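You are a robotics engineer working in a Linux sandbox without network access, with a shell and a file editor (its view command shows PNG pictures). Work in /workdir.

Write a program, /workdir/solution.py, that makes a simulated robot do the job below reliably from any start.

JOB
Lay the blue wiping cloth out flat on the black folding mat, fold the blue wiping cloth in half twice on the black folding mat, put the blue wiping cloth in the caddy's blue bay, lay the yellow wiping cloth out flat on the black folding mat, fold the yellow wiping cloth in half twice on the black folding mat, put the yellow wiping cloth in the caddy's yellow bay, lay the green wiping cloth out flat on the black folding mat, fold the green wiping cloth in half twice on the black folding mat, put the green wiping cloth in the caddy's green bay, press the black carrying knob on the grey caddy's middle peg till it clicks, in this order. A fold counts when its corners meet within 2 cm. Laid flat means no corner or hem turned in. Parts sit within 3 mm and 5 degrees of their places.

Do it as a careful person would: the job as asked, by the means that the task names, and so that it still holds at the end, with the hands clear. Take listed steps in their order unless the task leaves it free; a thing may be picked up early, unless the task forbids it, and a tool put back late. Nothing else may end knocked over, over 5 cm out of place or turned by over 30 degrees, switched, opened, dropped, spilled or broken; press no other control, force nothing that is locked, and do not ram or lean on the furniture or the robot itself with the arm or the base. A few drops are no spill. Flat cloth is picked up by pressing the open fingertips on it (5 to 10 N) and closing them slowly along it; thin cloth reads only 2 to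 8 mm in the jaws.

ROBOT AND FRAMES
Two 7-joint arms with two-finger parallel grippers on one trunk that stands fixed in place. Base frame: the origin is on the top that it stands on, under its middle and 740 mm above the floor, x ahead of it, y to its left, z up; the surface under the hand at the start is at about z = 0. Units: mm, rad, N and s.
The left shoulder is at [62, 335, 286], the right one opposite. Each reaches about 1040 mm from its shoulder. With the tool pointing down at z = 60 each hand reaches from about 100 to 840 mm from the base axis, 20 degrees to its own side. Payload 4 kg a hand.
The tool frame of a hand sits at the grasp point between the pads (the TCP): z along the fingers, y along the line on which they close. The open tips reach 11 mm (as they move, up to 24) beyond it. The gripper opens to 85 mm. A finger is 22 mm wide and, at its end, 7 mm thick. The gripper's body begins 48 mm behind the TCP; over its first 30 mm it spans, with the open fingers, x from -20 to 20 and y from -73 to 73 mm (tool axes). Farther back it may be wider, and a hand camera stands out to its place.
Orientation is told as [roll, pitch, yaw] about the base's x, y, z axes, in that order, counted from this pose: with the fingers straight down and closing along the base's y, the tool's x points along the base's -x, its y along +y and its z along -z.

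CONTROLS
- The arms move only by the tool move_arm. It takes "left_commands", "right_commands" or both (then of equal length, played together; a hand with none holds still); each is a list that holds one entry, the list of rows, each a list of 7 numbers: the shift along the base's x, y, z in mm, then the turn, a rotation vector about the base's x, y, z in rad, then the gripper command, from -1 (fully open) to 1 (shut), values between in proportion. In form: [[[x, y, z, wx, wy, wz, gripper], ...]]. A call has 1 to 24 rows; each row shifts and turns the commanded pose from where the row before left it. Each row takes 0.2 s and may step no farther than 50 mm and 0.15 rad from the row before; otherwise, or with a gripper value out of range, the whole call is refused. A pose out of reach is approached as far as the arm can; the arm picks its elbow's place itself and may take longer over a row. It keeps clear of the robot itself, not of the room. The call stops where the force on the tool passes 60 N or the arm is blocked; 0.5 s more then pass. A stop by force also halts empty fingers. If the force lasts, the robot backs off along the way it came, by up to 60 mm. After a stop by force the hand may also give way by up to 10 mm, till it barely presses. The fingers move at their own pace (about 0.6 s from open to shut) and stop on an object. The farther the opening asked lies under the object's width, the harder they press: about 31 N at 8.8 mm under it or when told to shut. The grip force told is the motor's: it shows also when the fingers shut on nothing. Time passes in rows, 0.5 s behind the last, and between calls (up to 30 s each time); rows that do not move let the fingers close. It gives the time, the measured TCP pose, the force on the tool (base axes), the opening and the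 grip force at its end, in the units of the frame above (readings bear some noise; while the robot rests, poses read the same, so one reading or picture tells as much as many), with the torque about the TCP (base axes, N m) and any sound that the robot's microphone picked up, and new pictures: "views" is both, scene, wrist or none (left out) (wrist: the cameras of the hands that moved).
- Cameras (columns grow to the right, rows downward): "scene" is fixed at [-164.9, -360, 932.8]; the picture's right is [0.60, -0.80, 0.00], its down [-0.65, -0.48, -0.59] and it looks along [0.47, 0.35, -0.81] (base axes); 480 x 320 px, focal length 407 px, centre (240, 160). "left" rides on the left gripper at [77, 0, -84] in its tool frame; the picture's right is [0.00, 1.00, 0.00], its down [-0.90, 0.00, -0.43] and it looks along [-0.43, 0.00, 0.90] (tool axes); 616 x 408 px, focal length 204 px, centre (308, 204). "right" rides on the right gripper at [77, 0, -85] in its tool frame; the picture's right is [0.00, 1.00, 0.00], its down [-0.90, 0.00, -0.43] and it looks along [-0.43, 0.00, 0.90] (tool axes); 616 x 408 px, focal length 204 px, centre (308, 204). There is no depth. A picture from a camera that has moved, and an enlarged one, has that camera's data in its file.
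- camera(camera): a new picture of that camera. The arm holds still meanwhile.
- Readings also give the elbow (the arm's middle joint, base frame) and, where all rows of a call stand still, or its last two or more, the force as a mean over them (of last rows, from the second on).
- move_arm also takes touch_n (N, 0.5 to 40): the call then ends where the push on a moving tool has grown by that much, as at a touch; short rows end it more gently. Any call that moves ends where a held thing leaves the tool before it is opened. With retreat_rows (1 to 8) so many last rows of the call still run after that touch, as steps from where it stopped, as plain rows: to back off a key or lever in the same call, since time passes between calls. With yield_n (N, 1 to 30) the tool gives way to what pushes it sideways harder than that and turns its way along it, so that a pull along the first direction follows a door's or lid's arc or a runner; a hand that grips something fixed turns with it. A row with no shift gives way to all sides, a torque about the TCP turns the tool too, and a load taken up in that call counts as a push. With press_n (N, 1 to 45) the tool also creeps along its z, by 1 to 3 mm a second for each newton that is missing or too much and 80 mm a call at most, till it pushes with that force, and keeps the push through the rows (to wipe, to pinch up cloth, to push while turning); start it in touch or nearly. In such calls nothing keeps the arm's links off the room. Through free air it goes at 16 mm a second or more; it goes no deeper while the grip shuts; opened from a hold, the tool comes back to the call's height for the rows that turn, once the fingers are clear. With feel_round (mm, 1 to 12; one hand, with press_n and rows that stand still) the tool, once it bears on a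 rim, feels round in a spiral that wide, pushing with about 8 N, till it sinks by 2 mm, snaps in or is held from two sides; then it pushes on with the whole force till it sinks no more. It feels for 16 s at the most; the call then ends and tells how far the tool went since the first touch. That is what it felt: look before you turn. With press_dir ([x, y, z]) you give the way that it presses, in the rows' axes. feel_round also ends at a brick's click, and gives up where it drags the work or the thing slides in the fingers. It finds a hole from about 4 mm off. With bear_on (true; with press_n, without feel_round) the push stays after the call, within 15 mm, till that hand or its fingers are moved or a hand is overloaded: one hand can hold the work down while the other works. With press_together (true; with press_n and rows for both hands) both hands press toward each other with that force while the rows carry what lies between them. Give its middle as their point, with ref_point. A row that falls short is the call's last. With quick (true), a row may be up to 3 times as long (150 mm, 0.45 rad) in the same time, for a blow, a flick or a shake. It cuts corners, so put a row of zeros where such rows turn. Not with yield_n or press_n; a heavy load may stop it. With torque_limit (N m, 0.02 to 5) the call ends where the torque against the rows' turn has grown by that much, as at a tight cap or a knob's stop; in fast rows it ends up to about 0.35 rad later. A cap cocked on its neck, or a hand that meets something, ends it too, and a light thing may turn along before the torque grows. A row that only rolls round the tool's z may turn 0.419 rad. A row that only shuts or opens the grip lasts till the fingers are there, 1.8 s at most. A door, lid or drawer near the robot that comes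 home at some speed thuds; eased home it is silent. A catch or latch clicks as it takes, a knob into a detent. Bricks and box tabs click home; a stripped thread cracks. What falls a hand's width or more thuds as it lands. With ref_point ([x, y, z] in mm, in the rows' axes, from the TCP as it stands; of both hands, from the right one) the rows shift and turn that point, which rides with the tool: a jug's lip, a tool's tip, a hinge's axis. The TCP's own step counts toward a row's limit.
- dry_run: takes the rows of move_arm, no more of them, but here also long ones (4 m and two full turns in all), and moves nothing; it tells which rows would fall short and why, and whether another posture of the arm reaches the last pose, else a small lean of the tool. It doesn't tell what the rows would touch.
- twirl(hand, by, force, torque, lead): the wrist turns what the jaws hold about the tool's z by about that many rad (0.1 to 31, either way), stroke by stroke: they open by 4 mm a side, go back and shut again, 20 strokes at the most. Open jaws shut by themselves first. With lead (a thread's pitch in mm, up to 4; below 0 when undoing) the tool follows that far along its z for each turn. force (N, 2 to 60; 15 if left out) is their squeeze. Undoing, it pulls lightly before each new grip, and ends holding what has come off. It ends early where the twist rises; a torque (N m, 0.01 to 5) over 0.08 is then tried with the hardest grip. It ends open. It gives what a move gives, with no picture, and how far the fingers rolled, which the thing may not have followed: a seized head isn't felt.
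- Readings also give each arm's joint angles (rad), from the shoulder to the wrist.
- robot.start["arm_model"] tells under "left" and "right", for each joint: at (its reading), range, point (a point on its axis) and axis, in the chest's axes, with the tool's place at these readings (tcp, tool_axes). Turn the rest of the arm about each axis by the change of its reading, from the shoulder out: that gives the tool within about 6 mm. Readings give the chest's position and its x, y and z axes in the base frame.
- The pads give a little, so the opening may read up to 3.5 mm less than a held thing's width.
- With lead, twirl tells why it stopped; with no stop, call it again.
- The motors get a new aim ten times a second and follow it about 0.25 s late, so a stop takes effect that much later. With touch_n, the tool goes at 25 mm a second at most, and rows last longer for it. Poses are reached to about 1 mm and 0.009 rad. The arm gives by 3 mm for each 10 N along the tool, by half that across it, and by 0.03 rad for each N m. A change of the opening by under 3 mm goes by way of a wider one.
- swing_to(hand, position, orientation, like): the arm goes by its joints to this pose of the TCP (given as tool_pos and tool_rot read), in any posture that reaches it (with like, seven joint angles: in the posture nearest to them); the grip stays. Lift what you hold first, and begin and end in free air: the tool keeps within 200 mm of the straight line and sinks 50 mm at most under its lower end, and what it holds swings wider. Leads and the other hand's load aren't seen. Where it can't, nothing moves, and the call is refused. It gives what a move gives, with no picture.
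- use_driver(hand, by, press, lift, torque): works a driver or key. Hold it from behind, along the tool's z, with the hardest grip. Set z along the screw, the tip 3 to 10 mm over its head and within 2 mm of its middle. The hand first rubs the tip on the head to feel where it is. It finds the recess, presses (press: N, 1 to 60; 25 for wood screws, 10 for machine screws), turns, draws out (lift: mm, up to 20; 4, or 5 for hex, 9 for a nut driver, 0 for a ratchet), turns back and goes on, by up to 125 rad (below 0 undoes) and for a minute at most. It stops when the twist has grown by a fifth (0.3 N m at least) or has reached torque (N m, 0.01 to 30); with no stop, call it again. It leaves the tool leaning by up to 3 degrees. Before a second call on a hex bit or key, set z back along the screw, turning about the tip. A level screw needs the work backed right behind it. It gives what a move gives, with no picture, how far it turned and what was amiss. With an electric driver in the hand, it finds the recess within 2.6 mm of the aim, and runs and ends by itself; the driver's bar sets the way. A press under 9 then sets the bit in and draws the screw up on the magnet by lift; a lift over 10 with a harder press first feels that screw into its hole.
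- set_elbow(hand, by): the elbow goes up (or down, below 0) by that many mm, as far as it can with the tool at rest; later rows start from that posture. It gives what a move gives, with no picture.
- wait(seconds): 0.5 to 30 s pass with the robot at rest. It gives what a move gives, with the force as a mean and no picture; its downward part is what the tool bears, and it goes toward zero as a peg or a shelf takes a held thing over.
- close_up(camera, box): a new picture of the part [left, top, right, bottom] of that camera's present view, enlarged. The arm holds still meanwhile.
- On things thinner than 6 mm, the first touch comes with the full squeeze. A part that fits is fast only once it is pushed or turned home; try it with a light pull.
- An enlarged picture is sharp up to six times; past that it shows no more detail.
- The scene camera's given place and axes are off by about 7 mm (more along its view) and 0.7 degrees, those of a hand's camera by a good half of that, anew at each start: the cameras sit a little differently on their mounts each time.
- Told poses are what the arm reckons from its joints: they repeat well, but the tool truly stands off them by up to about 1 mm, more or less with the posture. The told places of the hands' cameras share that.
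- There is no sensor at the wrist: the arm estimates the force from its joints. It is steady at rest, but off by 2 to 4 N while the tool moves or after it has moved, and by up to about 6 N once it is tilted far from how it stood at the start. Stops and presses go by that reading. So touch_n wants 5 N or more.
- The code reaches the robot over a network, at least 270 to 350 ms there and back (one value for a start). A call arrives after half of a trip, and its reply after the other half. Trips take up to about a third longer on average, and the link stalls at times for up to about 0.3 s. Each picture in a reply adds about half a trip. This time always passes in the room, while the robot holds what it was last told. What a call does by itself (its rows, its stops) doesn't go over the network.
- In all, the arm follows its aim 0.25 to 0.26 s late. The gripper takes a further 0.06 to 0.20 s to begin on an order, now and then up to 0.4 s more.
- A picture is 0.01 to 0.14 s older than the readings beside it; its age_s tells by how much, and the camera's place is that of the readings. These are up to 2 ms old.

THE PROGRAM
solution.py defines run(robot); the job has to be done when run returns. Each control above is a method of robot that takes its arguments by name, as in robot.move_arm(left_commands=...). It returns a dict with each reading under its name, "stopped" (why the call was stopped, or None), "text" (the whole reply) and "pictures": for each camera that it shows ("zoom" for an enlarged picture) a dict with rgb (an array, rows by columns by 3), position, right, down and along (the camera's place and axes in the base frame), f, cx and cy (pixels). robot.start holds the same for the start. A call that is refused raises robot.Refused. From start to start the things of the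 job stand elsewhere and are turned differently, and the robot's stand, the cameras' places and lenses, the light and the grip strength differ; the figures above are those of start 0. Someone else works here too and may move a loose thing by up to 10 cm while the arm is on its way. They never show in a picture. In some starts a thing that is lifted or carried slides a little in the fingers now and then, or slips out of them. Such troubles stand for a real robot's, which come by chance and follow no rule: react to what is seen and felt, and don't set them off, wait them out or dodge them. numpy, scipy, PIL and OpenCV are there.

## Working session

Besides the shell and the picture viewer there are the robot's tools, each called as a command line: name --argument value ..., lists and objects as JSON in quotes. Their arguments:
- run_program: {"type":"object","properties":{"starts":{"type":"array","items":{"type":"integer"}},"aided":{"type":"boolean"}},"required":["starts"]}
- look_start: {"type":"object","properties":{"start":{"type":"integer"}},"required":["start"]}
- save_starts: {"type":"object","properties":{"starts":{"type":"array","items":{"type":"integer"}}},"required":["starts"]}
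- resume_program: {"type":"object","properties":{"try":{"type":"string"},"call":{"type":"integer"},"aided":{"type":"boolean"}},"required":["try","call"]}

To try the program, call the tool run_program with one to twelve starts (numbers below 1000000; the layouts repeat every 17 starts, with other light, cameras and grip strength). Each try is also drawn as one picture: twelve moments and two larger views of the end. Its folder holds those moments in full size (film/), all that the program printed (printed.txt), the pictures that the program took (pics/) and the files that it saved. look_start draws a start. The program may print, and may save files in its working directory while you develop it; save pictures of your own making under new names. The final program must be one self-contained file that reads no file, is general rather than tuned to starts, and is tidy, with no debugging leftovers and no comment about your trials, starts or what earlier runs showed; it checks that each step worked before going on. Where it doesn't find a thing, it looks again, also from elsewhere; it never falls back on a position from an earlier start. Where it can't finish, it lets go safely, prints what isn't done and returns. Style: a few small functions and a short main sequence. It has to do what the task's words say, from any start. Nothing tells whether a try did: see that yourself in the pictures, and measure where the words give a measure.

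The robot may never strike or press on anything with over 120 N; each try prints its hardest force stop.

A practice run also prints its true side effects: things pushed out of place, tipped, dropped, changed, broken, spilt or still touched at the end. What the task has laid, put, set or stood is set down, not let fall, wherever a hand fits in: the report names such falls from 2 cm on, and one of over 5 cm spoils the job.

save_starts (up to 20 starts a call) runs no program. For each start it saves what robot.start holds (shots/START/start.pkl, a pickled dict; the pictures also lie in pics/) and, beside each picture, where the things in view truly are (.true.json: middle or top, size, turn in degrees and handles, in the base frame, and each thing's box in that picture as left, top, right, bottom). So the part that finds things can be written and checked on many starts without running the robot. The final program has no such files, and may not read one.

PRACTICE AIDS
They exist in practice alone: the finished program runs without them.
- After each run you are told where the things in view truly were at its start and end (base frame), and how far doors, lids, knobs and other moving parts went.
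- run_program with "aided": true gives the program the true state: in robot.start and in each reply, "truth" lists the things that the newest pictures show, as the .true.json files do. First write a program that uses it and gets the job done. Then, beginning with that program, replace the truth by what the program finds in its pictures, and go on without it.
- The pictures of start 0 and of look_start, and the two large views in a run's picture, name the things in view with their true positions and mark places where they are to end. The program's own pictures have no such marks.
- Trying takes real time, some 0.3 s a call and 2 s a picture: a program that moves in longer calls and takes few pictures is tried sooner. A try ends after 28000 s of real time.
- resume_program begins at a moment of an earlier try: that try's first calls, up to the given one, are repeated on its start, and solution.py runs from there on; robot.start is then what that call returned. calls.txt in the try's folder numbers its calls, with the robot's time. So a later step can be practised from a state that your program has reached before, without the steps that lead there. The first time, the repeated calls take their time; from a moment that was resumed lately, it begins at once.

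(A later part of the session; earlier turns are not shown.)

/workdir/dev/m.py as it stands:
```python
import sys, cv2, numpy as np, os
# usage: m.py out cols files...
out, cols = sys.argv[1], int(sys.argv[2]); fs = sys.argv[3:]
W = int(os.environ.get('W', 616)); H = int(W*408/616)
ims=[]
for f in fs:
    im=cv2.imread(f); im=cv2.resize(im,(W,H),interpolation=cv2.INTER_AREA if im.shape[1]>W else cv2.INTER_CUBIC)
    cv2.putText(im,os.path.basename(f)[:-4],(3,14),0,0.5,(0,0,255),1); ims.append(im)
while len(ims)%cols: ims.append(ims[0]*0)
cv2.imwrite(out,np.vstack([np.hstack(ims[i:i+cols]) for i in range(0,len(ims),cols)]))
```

View /workdir/v/a.png

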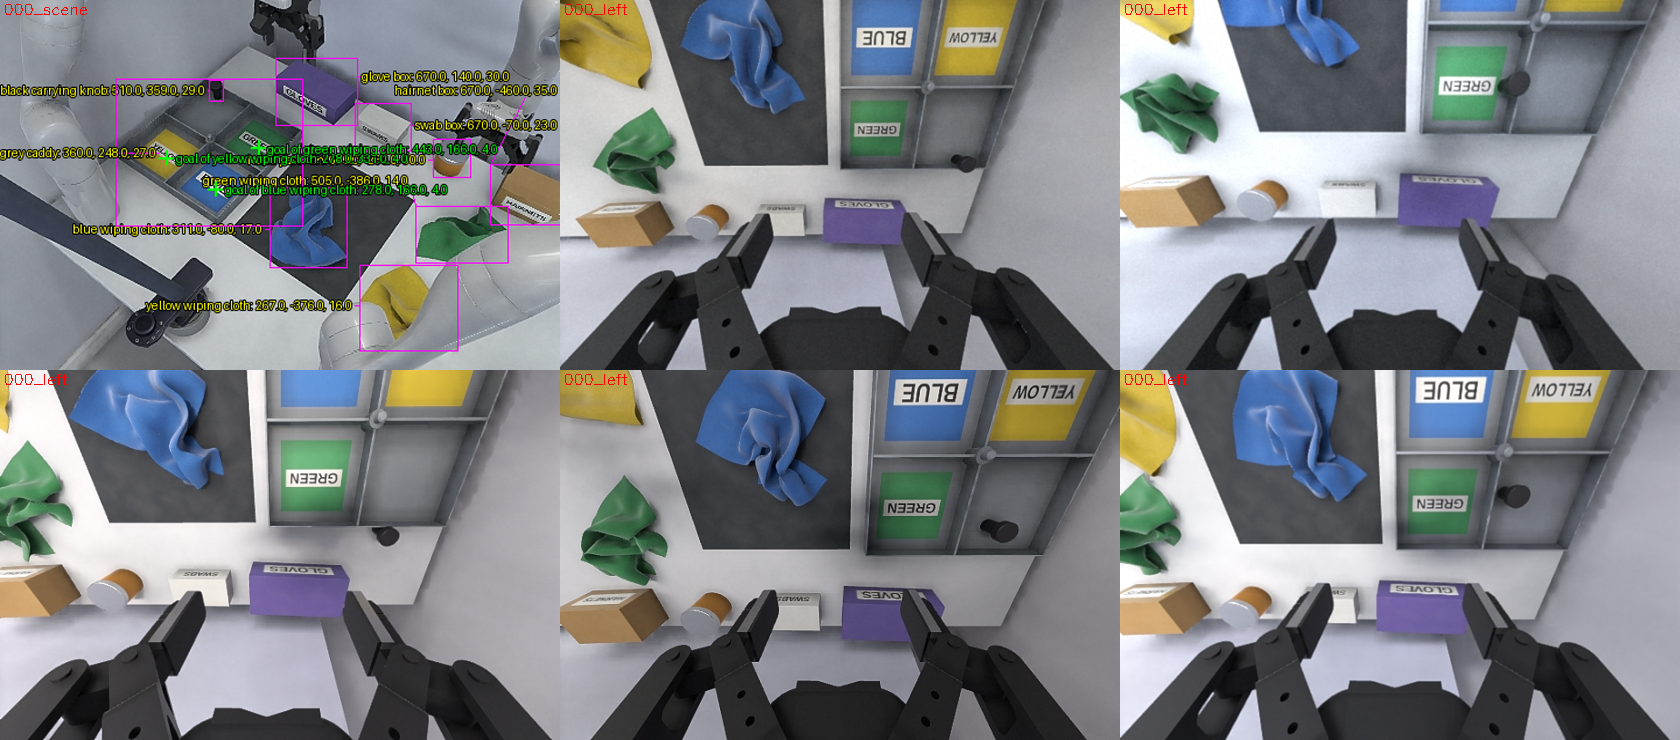

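```bash
mkdir -p /workdir/src && cd /workdir && python3 - <<'E'
import pickle,numpy as np
d=pickle.load(open('shots/0/start.pkl','rb'))
m=d['arm_model']['left']
print(m if not isinstance(m,dict) else {k:v for k,v in m.items()})
for s in range(17):
    d=pickle.load(open(f'shots/{s}/start.pkl','rb')); print(s,d['chest position'],[int(x) for x in d['left_tool_pos']],[int(x) for x in d['right_tool_pos']],d['left_tool_rot'][2],d['right_tool_rot'][2])
E
```

```text
{'at': [0.34854, 0.39567, -0.34243, 1.27618, 0.1302, 1.49051, 2.46493], 'range': [[-3.05433, 3.05433], [-2.19911, 2.19911], [-3.05433, 3.05433], [0.03491, 2.53073], [-3.05433, 3.05433], [-2.04204, 2.04204], [-3.05433, 3.05433]], 'point': [[60.0, 330.0, -128.3], [61.8, 335.1, 0.0], [140.2, 313.3, 194.2], [212.5, 280.7, 389.1], [370.6, 145.6, 373.4], [452.8, 79.3, 364.9], [452.8, 79.1, 197.5]], 'axis': [[0.0, 0.0, -1.0], [0.3416, 0.9398, 0.0], [0.3623, -0.1317, 0.9227], [0.613, 0.7794, -0.1294], [0.7771, -0.6244, -0.0795], [0.6264, 0.7795, 0.0], [0.0005, -0.0004, -1.0]], 'slides': [False, False, False, False, False, False, False], 'tcp': [452.8, 79.0, 55.4], 'tool_axes': [[-1.0, 0.0003, -0.0005], [0.0003, 1.0, -0.0004], [0.0005, -0.0004, -1.0]]}
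0 [0.2, 0.0, 285.8] [452, 79, 341] [503, -332, 254] 0.0 -0.002
1 [-0.2, 0.0, 285.9] [454, 61, 242] [459, -289, 253] -0.003 -0.002
2 [-0.1, 0.1, 286.0] [457, 53, 267] [498, -385, 258] 0.0 0.0
3 [0.2, -0.1, 285.8] [542, 42, 299] [439, -320, 293] 0.0 -0.002
4 [-0.3, 0.1, 285.8] [541, 42, 319] [511, -397, 272] 0.0 0.0
5 [0.0, 0.1, 285.8] [447, 106, 311] [362, -281, 347] 0.0 0.004
6 [0.0, 0.0, 285.8] [447, 106, 254] [435, -325, 256] 0.0 -0.002
7 [0.0, -0.0, 286.0] [459, 36, 256] [375, -266, 320] 0.0 -0.001
8 [0.1, 0.0, 285.7] [537, 79, 307] [423, -340, 251] -0.002 0.0
9 [-0.1, -0.0, 285.9] [452, 81, 317] [418, -346, 276] 0.0 0.0
10 [-0.0, -0.0, 285.6] [538, 72, 305] [378, -261, 332] 0.0 -0.001
11 [0.0, -0.2, 285.8] [450, 90, 272] [473, -356, 303] 0.0 0.0
12 [0.1, -0.2, 285.7] [451, 87, 287] [507, -449, 329] -0.002 0.0
13 [0.0, -0.0, 285.5] [369, 70, 338] [519, -388, 264] -0.002 0.0
14 [0.1, -0.0, 285.8] [448, 101, 292] [457, -428, 274] 0.0 -0.002
15 [-0.0, -0.1, 285.8] [541, 44, 291] [462, -406, 296] 0.0 0.0
16 [-0.2, 0.0, 285.6] [449, 94, 246] [518, -406, 290] 0.0 -0.002
```

```bash
cd /workdir && df -h . | tail -1 && du -sh runs && cat > src/a_hands.py <<'E'
"""Lays out, folds and stows three wiping cloths, then presses the carrying knob onto the caddy."""
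import itertools

import cv2
import numpy as np
from scipy.ndimage import gaussian_filter1d
from scipy.spatial.transform import Rotation

HANDS = ("left", "right")
SIGN = {"left": 1, "right": -1}
SHOULDER = {hand: np.array([62.0, 335.0 * SIGN[hand], 286.0]) for hand in HANDS}
TIP = 24.0  # from the grasp point to the shut fingertips
WRIST = 334.0  # from the fingertips to the wrist joint
NEAREST = 256.0  # how near the wrist can come to its shoulder
CAMERA = np.array([-77.0, 0.0, 109.0])  # a hand's camera from its fingertips, at yaw 0
SIDE = 245.0  # of a cloth
HUES = {"blue": (195, 240), "yellow": (40, 70), "green": (105, 165)}
X, Y = np.eye(2)
QUARTER = np.pi / 2


class Failed(Exception):
    """A step could not be done."""


def length(vector):
    return np.linalg.norm(vector, axis=-1)


def unit(vector):
    return vector / max(length(vector), 1e-9)


def cross(a, b):
    return a[..., 0] * b[..., 1] - a[..., 1] * b[..., 0]


def across(vector):
    return np.array([-vector[1], vector[0]])


def bearing(vector):
    return np.arctan2(vector[1], vector[0])


def heading(angle):
    return np.array([np.cos(angle), np.sin(angle)])


# ---------------------------------------------------------------- moving
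# A pose is [x, y, z of the fingertips, yaw, lean along x, lean along y, gap between the fingers].

def attitude(pose):
    return Rotation.from_rotvec([pose[5], -pose[4], 0]) * Rotation.from_euler("z", pose[3])


def behind(pose, distance):
    """The point on the tool's axis that far behind the fingertips."""
    return pose[:3] + attitude(pose).apply([0, 0, distance])


def within_reach(hand, pose):
    """The pose, leaning toward the shoulder as far as the arm needs."""
    pose = pose.copy()
    while length(behind(pose, WRIST) - SHOULDER[hand]) < NEAREST:
        pose[4:6] += 0.005 * unit(SHOULDER[hand][:2] - pose[:2])
    return pose


def wrist_turn(hand, place, yaw):
    """How far the wrist is from the start of its one full turn."""
    return SIGN[hand] * (yaw - bearing(place - SHOULDER[hand][:2])) % (2 * np.pi)


def wrist_yaw(hand, place, yaw):
    """The same yaw, counted within the wrist's one full turn."""
    return bearing(place - SHOULDER[hand][:2]) + SIGN[hand] * wrist_turn(hand, place, yaw)


class Hands:
    """Moves the hands through poses and takes pictures with their cameras."""

    def __init__(self, robot):
        self.robot, self.reading = robot, robot.start
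        self.aim = {hand: np.array([0, 0, 0, 0, 0, 0, 85.0]) for hand in HANDS}
        self.aim = {hand: self.measured(hand) for hand in HANDS}
        self.camera_error = {hand: np.zeros(3) for hand in HANDS}

    def measured(self, hand):
        turn = Rotation.from_euler("xyz", self.reading[hand + "_tool_rot"])
        axis = turn.apply([0, 0, -1])
        lean = unit(axis[:2]) * np.arccos(min(1.0, -axis[2]))
        yaw = (Rotation.from_rotvec([-lean[1], lean[0], 0]) * turn).as_rotvec()[2]
        yaw += 2 * np.pi * np.round((self.aim[hand][3] - yaw) / (2 * np.pi))
        return np.r_[self.reading[hand + "_tool_pos"] + TIP * axis, yaw, lean, self.aim[hand][6]]

    def place(self, hand):
        return self.aim[hand][:2].copy()

    def opening(self, hand):
        return self.reading[hand + "_opening"]

    def holding(self, which):
        return all(self.opening(hand) > 0.35 for hand in which)

    def to(self, hand, place=None, z=None, yaw=None, lean=None, gap=None):
        """The hand's pose with some of its parts replaced."""
        pose = self.aim[hand].copy()
        for part, value in ((slice(0, 2), place), (2, z), (3, yaw), (slice(4, 6), lean), (6, gap)):
            if value is not None:
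                pose[part] = value
        return pose

    def move(self, paths, step=45.0, least=1, **options):
        """Takes each hand through its list of poses, in rows of at most step mm."""
        fast = step > 50
        tracks = {hand: [self.measured(hand)] for hand in paths}
        for goals in zip(*paths.values()):
            legs = np.array([goal - tracks[hand][-1] for hand, goal in zip(paths, goals)])
            turn = (abs(legs[:, 3]) + length(legs[:, 4:6])).max() / (0.3 if fast else 0.11)
            count = int(np.ceil(max(least, turn, length(legs[:, :3]).max() / step)))
            for hand, goal in zip(paths, goals):
                tracks[hand] += list(np.linspace(tracks[hand][-1], goal, count + 1)[1:])
        rows = {}
        for hand, track in tracks.items():
            track = track[:1] + [within_reach(hand, pose) for pose in track[1:]]
            rows[hand + "_commands"] = [
                np.r_[behind(b, TIP) - behind(a, TIP), (attitude(b) * attitude(a).inv()).as_rotvec(),
                      np.clip(1 - b[6] / 42.5, -1, 1)].tolist() for a, b in zip(track, track[1:])]
        for first in range(0, len(track) - 1, 24):
            part = {name: [every[first:first + 24]] for name, every in rows.items()}
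            self.reading = self.robot.move_arm(**part, **options, **({"quick": True} if fast else {}))
            if self.reading["stopped"]:
                break
        arrived = True
        for hand in paths:
            self.aim[hand] = paths[hand][-1].copy()
            reached = self.measured(hand)[:3]
            if "press_n" in options or length(reached - self.aim[hand][:3]) > 5:
                self.aim[hand][:3], arrived = reached, False
        return arrived

    def swing(self, hand, place, z, yaw):
        """Goes there by the joints, with the elbow up and away from the room's side."""
        inward = 0.3 if hand == "left" and place[1] > 100 else 0.0
        like = [inward - SIGN[hand] * bearing(place - SHOULDER[hand][:2]), 0.4, 1.4 * inward, 1.6,
                -0.5 * inward, 1.2, np.pi - wrist_turn(hand, place, yaw)]
        goal = self.to(hand, place, z, wrist_yaw(hand, place, yaw), lean=0)
        pose = within_reach(hand, goal)
        self.reading = self.robot.swing_to(hand=hand, position=behind(pose, TIP).tolist(),
                                           orientation=attitude(pose).as_euler("xyz").tolist(),
                                           like=[float(angle) for angle in like])
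        self.aim[hand] = goal

    def picture(self, hand, point, radius):
        """An enlarged picture of what lies within radius of a point."""
        pose = self.measured(hand)
        ray = attitude(pose).inv().apply(point - pose[:3]) - CAMERA
        depth = ray @ [0.43, 0, -0.903]
        half = min(204 * radius / depth, 204) * np.array([1.5, 1])
        middle = np.array([308, 204]) + 204 * np.array([ray[1], ray @ [0.903, 0, 0.43]]) / depth
        middle = np.clip(middle, half, [616, 408] - half)
        box = [int(edge) for edge in np.r_[middle - half, middle + half]]
        picture = dict(self.robot.close_up(camera=hand, box=box)["pictures"]["zoom"])
        picture["position"] = picture["position"] - attitude(pose).apply(self.camera_error[hand])
        return picture
E
cat > dev/proxy.py <<'E'


# ---- dev logging
import pickle as _pk, time as _tm, re as _re, traceback as _tb
_LOG = open('log.txt', 'w'); _REC = []; _ST = dict(n=0, tag='', name='blue', truth={}, t=0)
def _f(v):
    if isinstance(v, (np.ndarray, list, tuple)) and len(v) and not isinstance(v[0], (str, dict)):
        try: return str(np.round(np.asarray(v, float), 2 if np.abs(v).max() < 8 else 0).tolist()).replace('.0,', ',').replace('.0]', ']').replace(' ', '')
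        except Exception: return str(v)
    return f'{v:.2f}' if isinstance(v, (float, np.floating)) else str(v)
def dbg(*a): print('  ', *map(_f, a), file=_LOG, flush=True)
def tag(t, name=None):
    _ST['tag'] = t
    if name: _ST['name'] = name
def true(name):
    return next((t for n, t in _ST['truth'].items() if n.startswith(name)), None)
def tr(label):
    t = true(_ST['name'])
    if t and 'own_corners' in t:
        c = np.array(t['own_corners']); sp = max(np.linalg.norm(a - b) for a in c[:, :2] for b in c[:, :2])
        dbg('TRUTH', _ST['name'], label, c, 'open', t['lies_open'], 'top', int(t['top_z']), 'spread', int(sp), 'c', t['centre'], 't', int(_ST['t']))
    elif t: dbg('TRUTH', label, {k: v for k, v in t.items() if k not in ('box', 'size', 'name')})
class _Proxy:
    def __init__(s, robot):
        s.r = robot; s.start = robot.start; s.Refused = robot.Refused; s.t0 = _tm.time()
        _ST['truth'].update({t['name']: t for t in robot.start.get('truth') or []})
    def __getattr__(s, name):
        def call(**kw):
            _ST['n'] += 1; n = _ST['n']
            try: r = getattr(s.r, name)(**kw)
            except s.r.Refused as e:
                print(f'#{n} {name} REFUSED', str(e)[:300], file=_LOG, flush=True); raise
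            _ST['truth'].update({t['name']: t for t in r.get('truth') or []}); _ST['t'] = r.get('t', _ST['t'])
            r2 = dict(r); r2['pictures'] = {}
            for c, pic in (r.get('pictures') or {}).items():
                cv2.imwrite(f"c{n:03d}_{_ST['tag']}.jpg", pic['rgb'][:, :, ::-1], [1, 95]); r2['pictures'][c] = {k: v for k, v in pic.items() if k != 'rgb'}
            _REC.append((n, _ST['tag'], r2))
            hs = [h for h in ('left', 'right') if h + '_commands' in kw or kw.get('hand') == h]
            line = f"#{n} [{_tm.time() - s.t0:.0f}] t={_ST['t']} {name[:5]} {_ST['tag']} " + ' '.join(
                f"{h[0]}={_f(r[h + '_tool_pos'])} y{r[h + '_tool_rot'][2]:.1f} F{_f([int(x) for x in r[h + '_contact_force']])} o={r[h + '_opening']} e{_f(r[h + '_elbow'][:2])}" for h in hs)
            print(line, file=_LOG)
            for l in r['text'].split('\n'):
                if l.strip() and not _re.match(r'(left|right)_|t:|chest|taken|.*joints allow|.*has an f|stops so far', l): print('   TEXT', l[:260], file=_LOG)
            _LOG.flush()
            return r
        return call
_run = run
def run(robot):
    global _RNG
    _RNG = np.random.default_rng(int(abs(sum(robot.start['left_tool_pos']) * 10 + sum(robot.start['right_tool_pos']) * 1000)))
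    try: _run(_Proxy(robot))
    except Exception:
        dbg('EXC', _tb.format_exc()); print(_tb.format_exc()[-400:])
    finally: _pk.dump(_REC, open('log.pkl', 'wb'))
E
cat > dev/e17.py <<'E'
def run(robot):
    g=Hands(robot); robot.camera(camera='scene'); mat=np.array(true('black fold')['top'][:2]); cad=np.array(true('grey caddy')['centre'][:2])
    def look(h,P,z,yaw,rad,t,shift=45,zz=0):
        tag(t); g.swing(h,P+heading(yaw)*(77-shift),z,yaw); return g.picture(h,np.r_[P,zz],rad)
    g.swing('left',np.array([420,170.]),260,QUARTER)
    look('right',np.array([340,-100.]),330,-3*QUARTER,400,'matA',80)
    look('right',np.array([340,-100.]),330,-QUARTER,400,'matB',80)
    look('right',np.array([360,-390.]),330,-QUARTER,400,'heap',80)
    look('left',np.array([340,-100.]),330,QUARTER,400,'matL',80)
    look('left',np.array([360,250.]),330,QUARTER,250,'caddy',80)
    look('left',cad,120,QUARTER,45,'peg',0,50)
    k=np.array(true('black carry')['centre'][:2]); tag('k','black carry')
    g.picture('left',np.r_[k,25],45)
    g.move({'left':[g.to('left',cad-Y*80,100)]}); tag('pegside'); g.picture('left',np.r_[cad,45],35)
    g.move({'left':[g.to('left',k,100,gap=60)]}); tag('knob'); g.picture('left',np.r_[k,45],45); tr('before')
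    k=np.array(true('black carry')['centre'][:2])
    g.move({'left':[g.to('left',k,80),g.to('left',k,34)]},step=20)
    g.move({'left':[g.to('left',gap=0)]},least=4)
    g.move({'left':[g.to('left',z=120),g.to('left',cad+[2,-2],120),g.to('left',cad+[2,-2],92)]}); tag('held'); g.picture('left',np.r_[cad,75],45); tr('held')
    g.move({'left':[g.to('left',z=60)]},step=3,touch_n=6); tr('touch')
    g.move({'left':[g.measured('left')]},least=3,press_n=25,feel_round=6); tr('felt')
    g.move({'left':[g.to('left',gap=60),g.to('left',z=120,gap=60)]},least=3); tag('done'); g.picture('left',np.r_[cad,60],45); tr('done')
E
cat src/a_hands.py dev/e17.py dev/proxy.py > solution.py
```

```text
/dev/vda        252G  1.7G   80G   3% /
297M	runs
```

run_program --starts '[0,2,3,4,8,14]' --aided true

```text
start 0: the program ran to its end; ended at 71 s after 27 calls; force stops 0; side effects: none; picture: runs/022_start0/film.png
truly, at the start (base frame, mm): blue wiping cloth middle [311.0, -80.0, 17.0], its own corners [[380.0, 11.0, 3.0], [357.0, -106.0, 3.0], [292.0, -200.0, 23.0], [257.0, -50.0, 3.0]], 40% lying open; black folding mat top [360.0, -95.0, 2.0], turned -90.0 degrees; caddy's blue bay top [278.0, 166.0, 4.0], turned -90.0 degrees; yellow wiping cloth middle [267.0, -376.0, 16.0], its own corners [[228.0, -382.0, 1.0], [260.0, -469.0, 2.0], [338.0, -311.0, 1.0], [189.0, -277.0, 3.0]], 41% lying open; caddy's yellow bay top [278.0, 331.0, 4.0], turned -90.0 degrees; green wiping cloth middle [505.0, -386.0, 14.0], its own corners [[393.0, -314.0, 1.0], [535.0, -343.0, 1.0], [596.0, -387.0, 1.0], [523.0, -507.0, 7.0]], 40% lying open; caddy's green bay top [443.0, 166.0, 4.0], turned -90.0 degrees; black carrying knob middle [510.0, 359.0, 29.0], turned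 -4.0 degrees; hand paste tin middle [670.0, -260.0, 30.0], turned -90.0 degrees; hairnet box middle [670.0, -460.0, 35.0], turned -87.0 degrees; glove box middle [670.0, 140.0, 30.0], turned -93.0 degrees; grey caddy middle [360.0, 248.0, 27.0], turned -90.0 degrees; swab box middle [670.0, -70.0, 23.0], turned -91.0 degrees
truly, at the end (base frame, mm): blue wiping cloth middle [311.0, -80.0, 17.0], its own corners [[380.0, 11.0, 3.0], [357.0, -106.0, 3.0], [292.0, -200.0, 23.0], [257.0, -50.0, 3.0]], 40% lying open; black folding mat top [360.0, -95.0, 2.0], turned -90.0 degrees; caddy's blue bay top [277.0, 166.0, 4.0], turned -90.0 degrees; yellow wiping cloth middle [267.0, -376.0, 16.0], its own corners [[228.0, -382.0, 1.0], [260.0, -469.0, 2.0], [338.0, -311.0, 1.0], [189.0, -277.0, 3.0]], 41% lying open; caddy's yellow bay top [277.0, 331.0, 4.0], turned -90.0 degrees; green wiping cloth middle [505.0, -386.0, 14.0], its own corners [[393.0, -314.0, 1.0], [535.0, -343.0, 1.0], [596.0, -387.0, 1.0], [523.0, -507.0, 7.0]], 40% lying open; caddy's green bay top [442.0, 166.0, 4.0], turned -90.0 degrees; black carrying knob middle [360.0, 248.0, 63.0], turned -4.0 degrees; grey caddy middle [360.0, 248.0, 27.0], turned -90.0 degrees; glove box middle [670.0, 140.0, 30.0], turned -93.0 degrees

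start 2: the program ran to its end; ended at 72 s after 27 calls; force stops 0; side effects: none; picture: runs/022_start2/film.png
truly, at the start (base frame, mm): blue wiping cloth middle [280.0, -46.0, 16.0], its own corners [[321.0, 49.0, 3.0], [348.0, -71.0, 3.0], [271.0, -175.0, 3.0], [228.0, -1.0, 3.0]], 44% lying open; black folding mat top [310.0, -95.0, 2.0], turned -90.0 degrees; caddy's blue bay top [228.0, 165.0, 4.0], turned -90.0 degrees; yellow wiping cloth middle [206.0, -341.0, 14.0], its own corners [[164.0, -367.0, 1.0], [208.0, -448.0, 1.0], [286.0, -234.0, 3.0], [117.0, -258.0, 1.0]], 42% lying open; caddy's yellow bay top [228.0, 330.0, 4.0], turned -90.0 degrees; green wiping cloth middle [438.0, -369.0, 21.0], its own corners [[358.0, -324.0, 1.0], [479.0, -340.0, 1.0], [525.0, -390.0, 1.0], [451.0, -471.0, 9.0]], 28% lying open; caddy's green bay top [393.0, 165.0, 4.0], turned -90.0 degrees; black carrying knob middle [403.0, 284.0, 29.0], turned 61.0 degrees; hairnet box middle [620.0, -460.0, 35.0], turned -87.0 degrees; hand paste tin middle [620.0, -260.0, 30.0], turned -90.0 degrees; glove box middle [620.0, 140.0, 30.0], turned -93.0 degrees; swab box middle [620.0, -70.0, 23.0], turned -91.0 degrees; grey caddy middle [310.0, 248.0, 27.0], turned -90.0 degrees
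truly, at the end (base frame, mm): blue wiping cloth middle [280.0, -46.0, 16.0], its own corners [[321.0, 49.0, 3.0], [348.0, -71.0, 3.0], [271.0, -175.0, 3.0], [228.0, -1.0, 3.0]], 44% lying open; black folding mat top [310.0, -95.0, 2.0], turned -90.0 degrees; caddy's blue bay top [227.0, 166.0, 4.0], turned -90.0 degrees; yellow wiping cloth middle [206.0, -341.0, 14.0], its own corners [[164.0, -367.0, 1.0], [208.0, -448.0, 1.0], [286.0, -234.0, 3.0], [117.0, -258.0, 1.0]], 42% lying open; green wiping cloth middle [438.0, -369.0, 21.0], its own corners [[358.0, -324.0, 1.0], [479.0, -340.0, 1.0], [525.0, -390.0, 1.0], [451.0, -471.0, 9.0]], 28% lying open; caddy's green bay top [392.0, 166.0, 4.0], turned -90.0 degrees; black carrying knob middle [309.0, 248.0, 63.0], turned 62.0 degrees; grey caddy middle [309.0, 248.0, 27.0], turned -90.0 degrees; glove box middle [620.0, 140.0, 30.0], turned -93.0 degrees; hairnet box middle [620.0, -460.0, 35.0], turned -87.0 degrees; hand paste tin middle [620.0, -260.0, 30.0], turned -90.0 degrees

start 3: the program ran to its end; ended at 69 s after 27 calls; force stops 0; side effects: none; picture: runs/022_start3/film.png
truly, at the start (base frame, mm): blue wiping cloth middle [322.0, -119.0, 16.0], its own corners [[384.0, -26.0, 3.0], [365.0, -140.0, 3.0], [355.0, -238.0, 11.0], [269.0, -97.0, 3.0]], 41% lying open; black folding mat top [360.0, -95.0, 2.0], turned -90.0 degrees; caddy's blue bay top [278.0, 165.0, 4.0], turned -90.0 degrees; yellow wiping cloth middle [280.0, -384.0, 17.0], its own corners [[225.0, -385.0, 19.0], [236.0, -473.0, 1.0], [383.0, -318.0, 1.0], [223.0, -278.0, 1.0]], 41% lying open; caddy's yellow bay top [278.0, 330.0, 4.0], turned -90.0 degrees; green wiping cloth middle [486.0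, -381.0, 21.0], its own corners [[454.0, -296.0, 1.0], [549.0, -347.0, 1.0], [562.0, -432.0, 1.0], [461.0, -483.0, 9.0]], 29% lying open; caddy's green bay top [443.0, 165.0, 4.0], turned -90.0 degrees; black carrying knob middle [442.0, 233.0, 29.0], turned 84.0 degrees; glove box middle [670.0, 140.0, 30.0], turned -93.0 degrees; swab box middle [670.0, -70.0, 23.0], turned -91.0 degrees; hand paste tin middle [670.0, -260.0, 30.0], turned -90.0 degrees; hairnet box middle [670.0, -460.0, 35.0], turned -87.0 degrees; grey caddy middle [360.0, 248.0, 27.0], turned -90.0 degrees
truly, at the end (base frame, mm): blue wiping cloth middle [322.0, -119.0, 16.0], its own corners [[384.0, -26.0, 3.0], [365.0, -140.0, 3.0], [355.0, -238.0, 11.0], [269.0, -97.0, 3.0]], 41% lying open; black folding mat top [360.0, -95.0, 2.0], turned -90.0 degrees; caddy's blue bay top [276.0, 166.0, 4.0], turned -90.0 degrees; yellow wiping cloth middle [280.0, -384.0, 17.0], its own corners [[225.0, -385.0, 19.0], [236.0, -473.0, 1.0], [383.0, -318.0, 1.0], [223.0, -278.0, 1.0]], 41% lying open; caddy's yellow bay top [277.0, 331.0, 4.0], turned -90.0 degrees; green wiping cloth middle [486.0, -381.0, 21.0], its own corners [[454.0, -296.0, 1.0], [549.0, -347.0, 1.0], [562.0, -432.0, 1.0], [461.0, -483.0, 9.0]], 29% lying open; caddy's green bay top [441.0, 165.0, 4.0], turned -90.0 degrees; black carrying knob middle [359.0, 248.0, 63.0], turned 85.0 degrees; grey caddy middle [359.0, 248.0, 27.0], turned -90.0 degrees; glove box middle [670.0, 140.0, 30.0], turned -93.0 degrees

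start 4: the program ran to its end; ended at 56 s after 27 calls; force stops 0; side effects: none; picture: runs/022_start4/film.png
truly, at the start (base frame, mm): blue wiping cloth middle [321.0, -76.0, 17.0], its own corners [[392.0, 8.0, 3.0], [364.0, -102.0, 3.0], [343.0, -204.0, 13.0], [273.0, -27.0, 3.0]], 40% lying open; black folding mat top [360.0, -95.0, 2.0], turned -90.0 degrees; caddy's blue bay top [278.0, 165.0, 4.0], turned -90.0 degrees; yellow wiping cloth middle [217.0, -337.0, 19.0], its own corners [[188.0, -364.0, 1.0], [214.0, -433.0, 18.0], [307.0, -278.0, 1.0], [160.0, -270.0, 3.0]], 32% lying open; caddy's yellow bay top [278.0, 330.0, 4.0], turned -90.0 degrees; green wiping cloth middle [513.0, -357.0, 15.0], its own corners [[385.0, -339.0, 1.0], [531.0, -296.0, 1.0], [593.0, -326.0, 1.0], [586.0, -456.0, 8.0]], 40% lying open; caddy's green bay top [443.0, 165.0, 4.0], turned -90.0 degrees; black carrying knob middle [472.0, 371.0, 29.0], turned -171.0 degrees; hairnet box middle [670.0, -460.0, 35.0], turned -87.0 degrees; hand paste tin middle [670.0, -260.0, 30.0], turned -90.0 degrees; glove box middle [670.0, 140.0, 30.0], turned -93.0 degrees; swab box middle [670.0, -70.0, 23.0], turned -91.0 degrees; grey caddy middle [360.0, 248.0, 27.0], turned -90.0 degrees
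truly, at the end (base frame, mm): blue wiping cloth middle [321.0, -76.0, 17.0], its own corners [[392.0, 8.0, 3.0], [364.0, -102.0, 3.0], [343.0, -204.0, 13.0], [273.0, -27.0, 3.0]], 40% lying open; black folding mat top [360.0, -95.0, 2.0], turned -90.0 degrees; caddy's blue bay top [278.0, 165.0, 4.0], turned -90.0 degrees; yellow wiping cloth middle [217.0, -337.0, 19.0], its own corners [[188.0, -364.0, 1.0], [214.0, -433.0, 18.0], [307.0, -278.0, 1.0], [160.0, -270.0, 3.0]], 32% lying open; green wiping cloth middle [513.0, -357.0, 15.0], its own corners [[385.0, -339.0, 1.0], [531.0, -296.0, 1.0], [593.0, -326.0, 1.0], [586.0, -456.0, 8.0]], 40% lying open; caddy's green bay top [443.0, 165.0, 4.0], turned -90.0 degrees; black carrying knob middle [360.0, 248.0, 63.0], turned -170.0 degrees; grey caddy middle [360.0, 248.0, 27.0], turned -90.0 degrees; glove box middle [670.0, 140.0, 30.0], turned -93.0 degrees

start 8: the program ran to its end; ended at 59 s after 27 calls; force stops 0; side effects: none; picture: runs/022_start8/film.png
truly, at the start (base frame, mm): blue wiping cloth middle [361.0, -55.0, 16.0], its own corners [[411.0, 36.0, 3.0], [421.0, -78.0, 3.0], [356.0, -182.0, 3.0], [312.0, -21.0, 3.0]], 44% lying open; black folding mat top [360.0, -95.0, 2.0], turned -90.0 degrees; caddy's blue bay top [278.0, 165.0, 4.0], turned -90.0 degrees; yellow wiping cloth middle [262.0, -342.0, 20.0], its own corners [[208.0, -341.0, 13.0], [224.0, -433.0, 9.0], [354.0, -282.0, 1.0], [231.0, -246.0, 1.0]], 35% lying open; green wiping cloth middle [489.0, -428.0, 15.0], its own corners [[395.0, -331.0, 2.0], [531.0, -386.0, 1.0], [581.0, -450.0, 1.0], [477.0, -552.0, 5.0]], 41% lying open; caddy's green bay top [443.0, 165.0, 4.0], turned -90.0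 degrees; black carrying knob middle [510.0, 385.0, 29.0], turned -56.0 degrees; glove box middle [670.0, 140.0, 30.0], turned -93.0 degrees; hand paste tin middle [670.0, -260.0, 30.0], turned -90.0 degrees; swab box middle [670.0, -70.0, 23.0], turned -91.0 degrees; hairnet box middle [670.0, -460.0, 35.0], turned -87.0 degrees; grey caddy middle [360.0, 248.0, 27.0], turned -90.0 degrees
truly, at the end (base frame, mm): blue wiping cloth middle [361.0, -55.0, 16.0], its own corners [[411.0, 36.0, 3.0], [421.0, -78.0, 3.0], [356.0, -182.0, 3.0], [312.0, -21.0, 3.0]], 44% lying open; black folding mat top [360.0, -95.0, 2.0], turned -90.0 degrees; caddy's blue bay top [278.0, 165.0, 4.0], turned -90.0 degrees; yellow wiping cloth middle [262.0, -342.0, 20.0], its own corners [[208.0, -341.0, 13.0], [224.0, -433.0, 9.0], [354.0, -282.0, 1.0], [231.0, -246.0, 1.0]], 35% lying open; caddy's yellow bay top [278.0, 330.0, 4.0], turned -90.0 degrees; green wiping cloth middle [489.0, -428.0, 15.0], its own corners [[395.0, -331.0, 2.0], [531.0, -386.0, 1.0], [581.0, -450.0, 1.0], [477.0, -552.0, 5.0]], 41% lying open; caddy's green bay top [443.0, 165.0, 4.0], turned -90.0 degrees; black carrying knob middle [360.0, 248.0, 63.0], turned -56.0 degrees; grey caddy middle [360.0, 248.0, 27.0], turned -90.0 degrees; glove box middle [670.0, 140.0, 30.0], turned -93.0 degrees

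start 14: the program ran to its end; ended at 59 s after 27 calls; force stops 0; side effects: none; picture: runs/022_start14/film.png
truly, at the start (base frame, mm): blue wiping cloth middle [319.0, -78.0, 17.0], its own corners [[386.0, 1.0, 3.0], [354.0, -95.0, 3.0], [305.0, -214.0, 31.0], [276.0, -33.0, 3.0]], 40% lying open; black folding mat top [310.0, -95.0, 2.0], turned -90.0 degrees; yellow wiping cloth middle [195.0, -398.0, 15.0], its own corners [[142.0, -400.0, 20.0], [166.0, -466.0, 1.0], [321.0, -356.0, 1.0], [161.0, -288.0, 2.0]], 39% lying open; green wiping cloth middle [449.0, -397.0, 16.0], its own corners [[330.0, -329.0, 1.0], [484.0, -328.0, 1.0], [545.0, -393.0, 1.0], [457.0, -519.0, 7.0]], 41% lying open; caddy's green bay top [393.0, 165.0, 4.0], turned -90.0 degrees; black carrying knob middle [490.0, 304.0, 26.0], turned -108.0 degrees; hairnet box middle [620.0, -460.0, 35.0], turned -87.0 degrees; glove box middle [620.0, 140.0, 30.0], turned -93.0 degrees; hand paste tin middle [620.0, -260.0, 30.0], turned -90.0 degrees; grey caddy middle [310.0, 248.0, 27.0], turned -90.0 degrees; swab box middle [620.0, -70.0, 23.0], turned -91.0 degrees
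truly, at the end (base frame, mm): blue wiping cloth middle [319.0, -78.0, 17.0], its own corners [[386.0, 1.0, 3.0], [354.0, -95.0, 3.0], [305.0, -214.0, 31.0], [276.0, -33.0, 3.0]], 40% lying open; black folding mat top [310.0, -95.0, 2.0], turned -90.0 degrees; caddy's blue bay top [228.0, 165.0, 4.0], turned -90.0 degrees; yellow wiping cloth middle [195.0, -398.0, 15.0], its own corners [[142.0, -400.0, 20.0], [166.0, -466.0, 1.0], [321.0, -356.0, 1.0], [161.0, -288.0, 2.0]], 39% lying open; caddy's yellow bay top [228.0, 330.0, 4.0], turned -90.0 degrees; green wiping cloth middle [449.0, -397.0, 16.0], its own corners [[330.0, -329.0, 1.0], [484.0, -328.0, 1.0], [545.0, -393.0, 1.0], [457.0, -519.0, 7.0]], 41% lying open; caddy's green bay top [393.0, 165.0, 4.0], turned -90.0 degrees; black carrying knob middle [311.0, 248.0, 63.0], turned -108.0 degrees; grey caddy middle [311.0, 248.0, 27.0], turned -90.0 degrees; glove box middle [620.0, 140.0, 30.0], turned -93.0 degrees; hairnet box middle [620.0, -460.0, 35.0], turned -87.0 degrees; hand paste tin middle [620.0, -260.0, 30.0], turned -90.0 degrees
```

```bash
cd /workdir; D=runs/022_start8; grep -v close $D/log.txt | cut -c1-230; W=460 python3 dev/m.py v/a.png 4 $(ls $D/c*.jpg | tail -n +2) runs/022_start3/c*knob.jpg runs/022_start14/c*knob.jpg
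```

```text
#1 [1] t=0 camer  
#2 [4] t=4.9 swing  l=[420,170,284] y1.6 F[1,0,2] o=85.1 e[140,271]
#3 [7] t=10.1 swing matA r=[340,-103,354] y1.6 F[1,-1,0] o=85.1 e[104,-306]
#5 [14] t=20.6 swing matB r=[340,-98,354] y-1.6 F[0,-1,0] o=85.1 e[106,-304]
#7 [19] t=25.3 swing heap r=[360,-387,354] y-1.6 F[1,0,0] o=85.1 e[53,-334]
#9 [22] t=28.4 swing matL l=[340,-104,354] y1.6 F[1,0,2] o=85.1 e[152,149]
#11 [25] t=32.0 swing caddy l=[360,248,354] y1.6 F[1,-1,0] o=85.1 e[60,336]
#13 [28] t=35.6 swing peg l=[360,325,144] y1.6 F[0,-1,1] o=85.1 e[160,341]
#16 [31] t=38.9 move_ k l=[360,169,124] y1.6 F[0,-1,1] o=85.1 e[199,281]
#18 [33] t=42.4 move_ pegside l=[503,372,126] y1.6 F[1,-2,1] o=60.5 e[270,360]
   TEXT the left upper arm leant on something, up to 59 N
   TEXT hardest press of base, trunk or arm so far: 54 N
   TEXT stopped in row 6 (left hand): the arm was blocked (upper arm on something outside); the commanded pose is now the measured one
   TRUTH before {'centre': [510.0, 385.0, 29.0], 'yaw': -56.0, 'tilt': 0, 'foot_top_z': [4.0, 54.0]}
#20 [36] t=44.7 move_ knob l=[510,385,58] y1.6 F[0,1,1] o=60.5 e[317,373]
   TEXT hardest press of base, trunk or arm so far: 54 N
#21 [37] t=46.8 move_ knob l=[510,385,58] y1.6 F[0,0,0] o=35.6 e[318,372]
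   TEXT hardest press of base, trunk or arm so far: 54 N
#22 [39] t=49.2 move_ knob l=[362,246,116] y1.6 F[2,0,-1] o=35.6 e[194,307]
   TEXT hardest press of base, trunk or arm so far: 54 N
   TRUTH held {'centre': [361.0, 246.0, 88.0], 'yaw': -56.0, 'tilt': 1, 'foot_top_z': [63.0, 113.0]}
#24 [42] t=51.7 move_ held l=[361,246,106] y1.6 F[0,4,0] o=35.6 e[204,305]
   TEXT hardest press of base, trunk or arm so far: 54 N
   TEXT stopped in row 6 (left hand): the force on the tool changed by as much as was asked; the commanded pose now lies on the row's line, as far along as the tool got
   TRUTH touch {'centre': [361.0, 246.0, 78.0], 'yaw': -56.0, 'tilt': 1, 'foot_top_z': [52.0, 103.0]}
#25 [46] t=56.0 move_ held l=[360,248,92] y1.6 F[0,0,2] o=35.6 e[217,305]
   TEXT the left tool went since the first touch: [-1.5, 1.6, -14.5]
   TEXT heard: snap
   TEXT hardest press of base, trunk or arm so far: 54 N
   TEXT stopped in row 3 (left hand): it sank and bears again, or is held from two sides; the commanded pose is now the measured one
   TRUTH felt {'centre': [360.0, 248.0, 63.0], 'yaw': -56.0, 'tilt': 0, 'foot_top_z': [38.0, 88.0]}
#26 [48] t=58.8 move_ held l=[361,247,144] y1.6 F[-1,3,1] o=59.9 e[169,315]
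   TEXT hardest press of base, trunk or arm so far: 54 N
   TRUTH done {'centre': [360.0, 248.0, 63.0], 'yaw': -56.0, 'tilt': 0, 'foot_top_z': [38.0, 88.0]}
```

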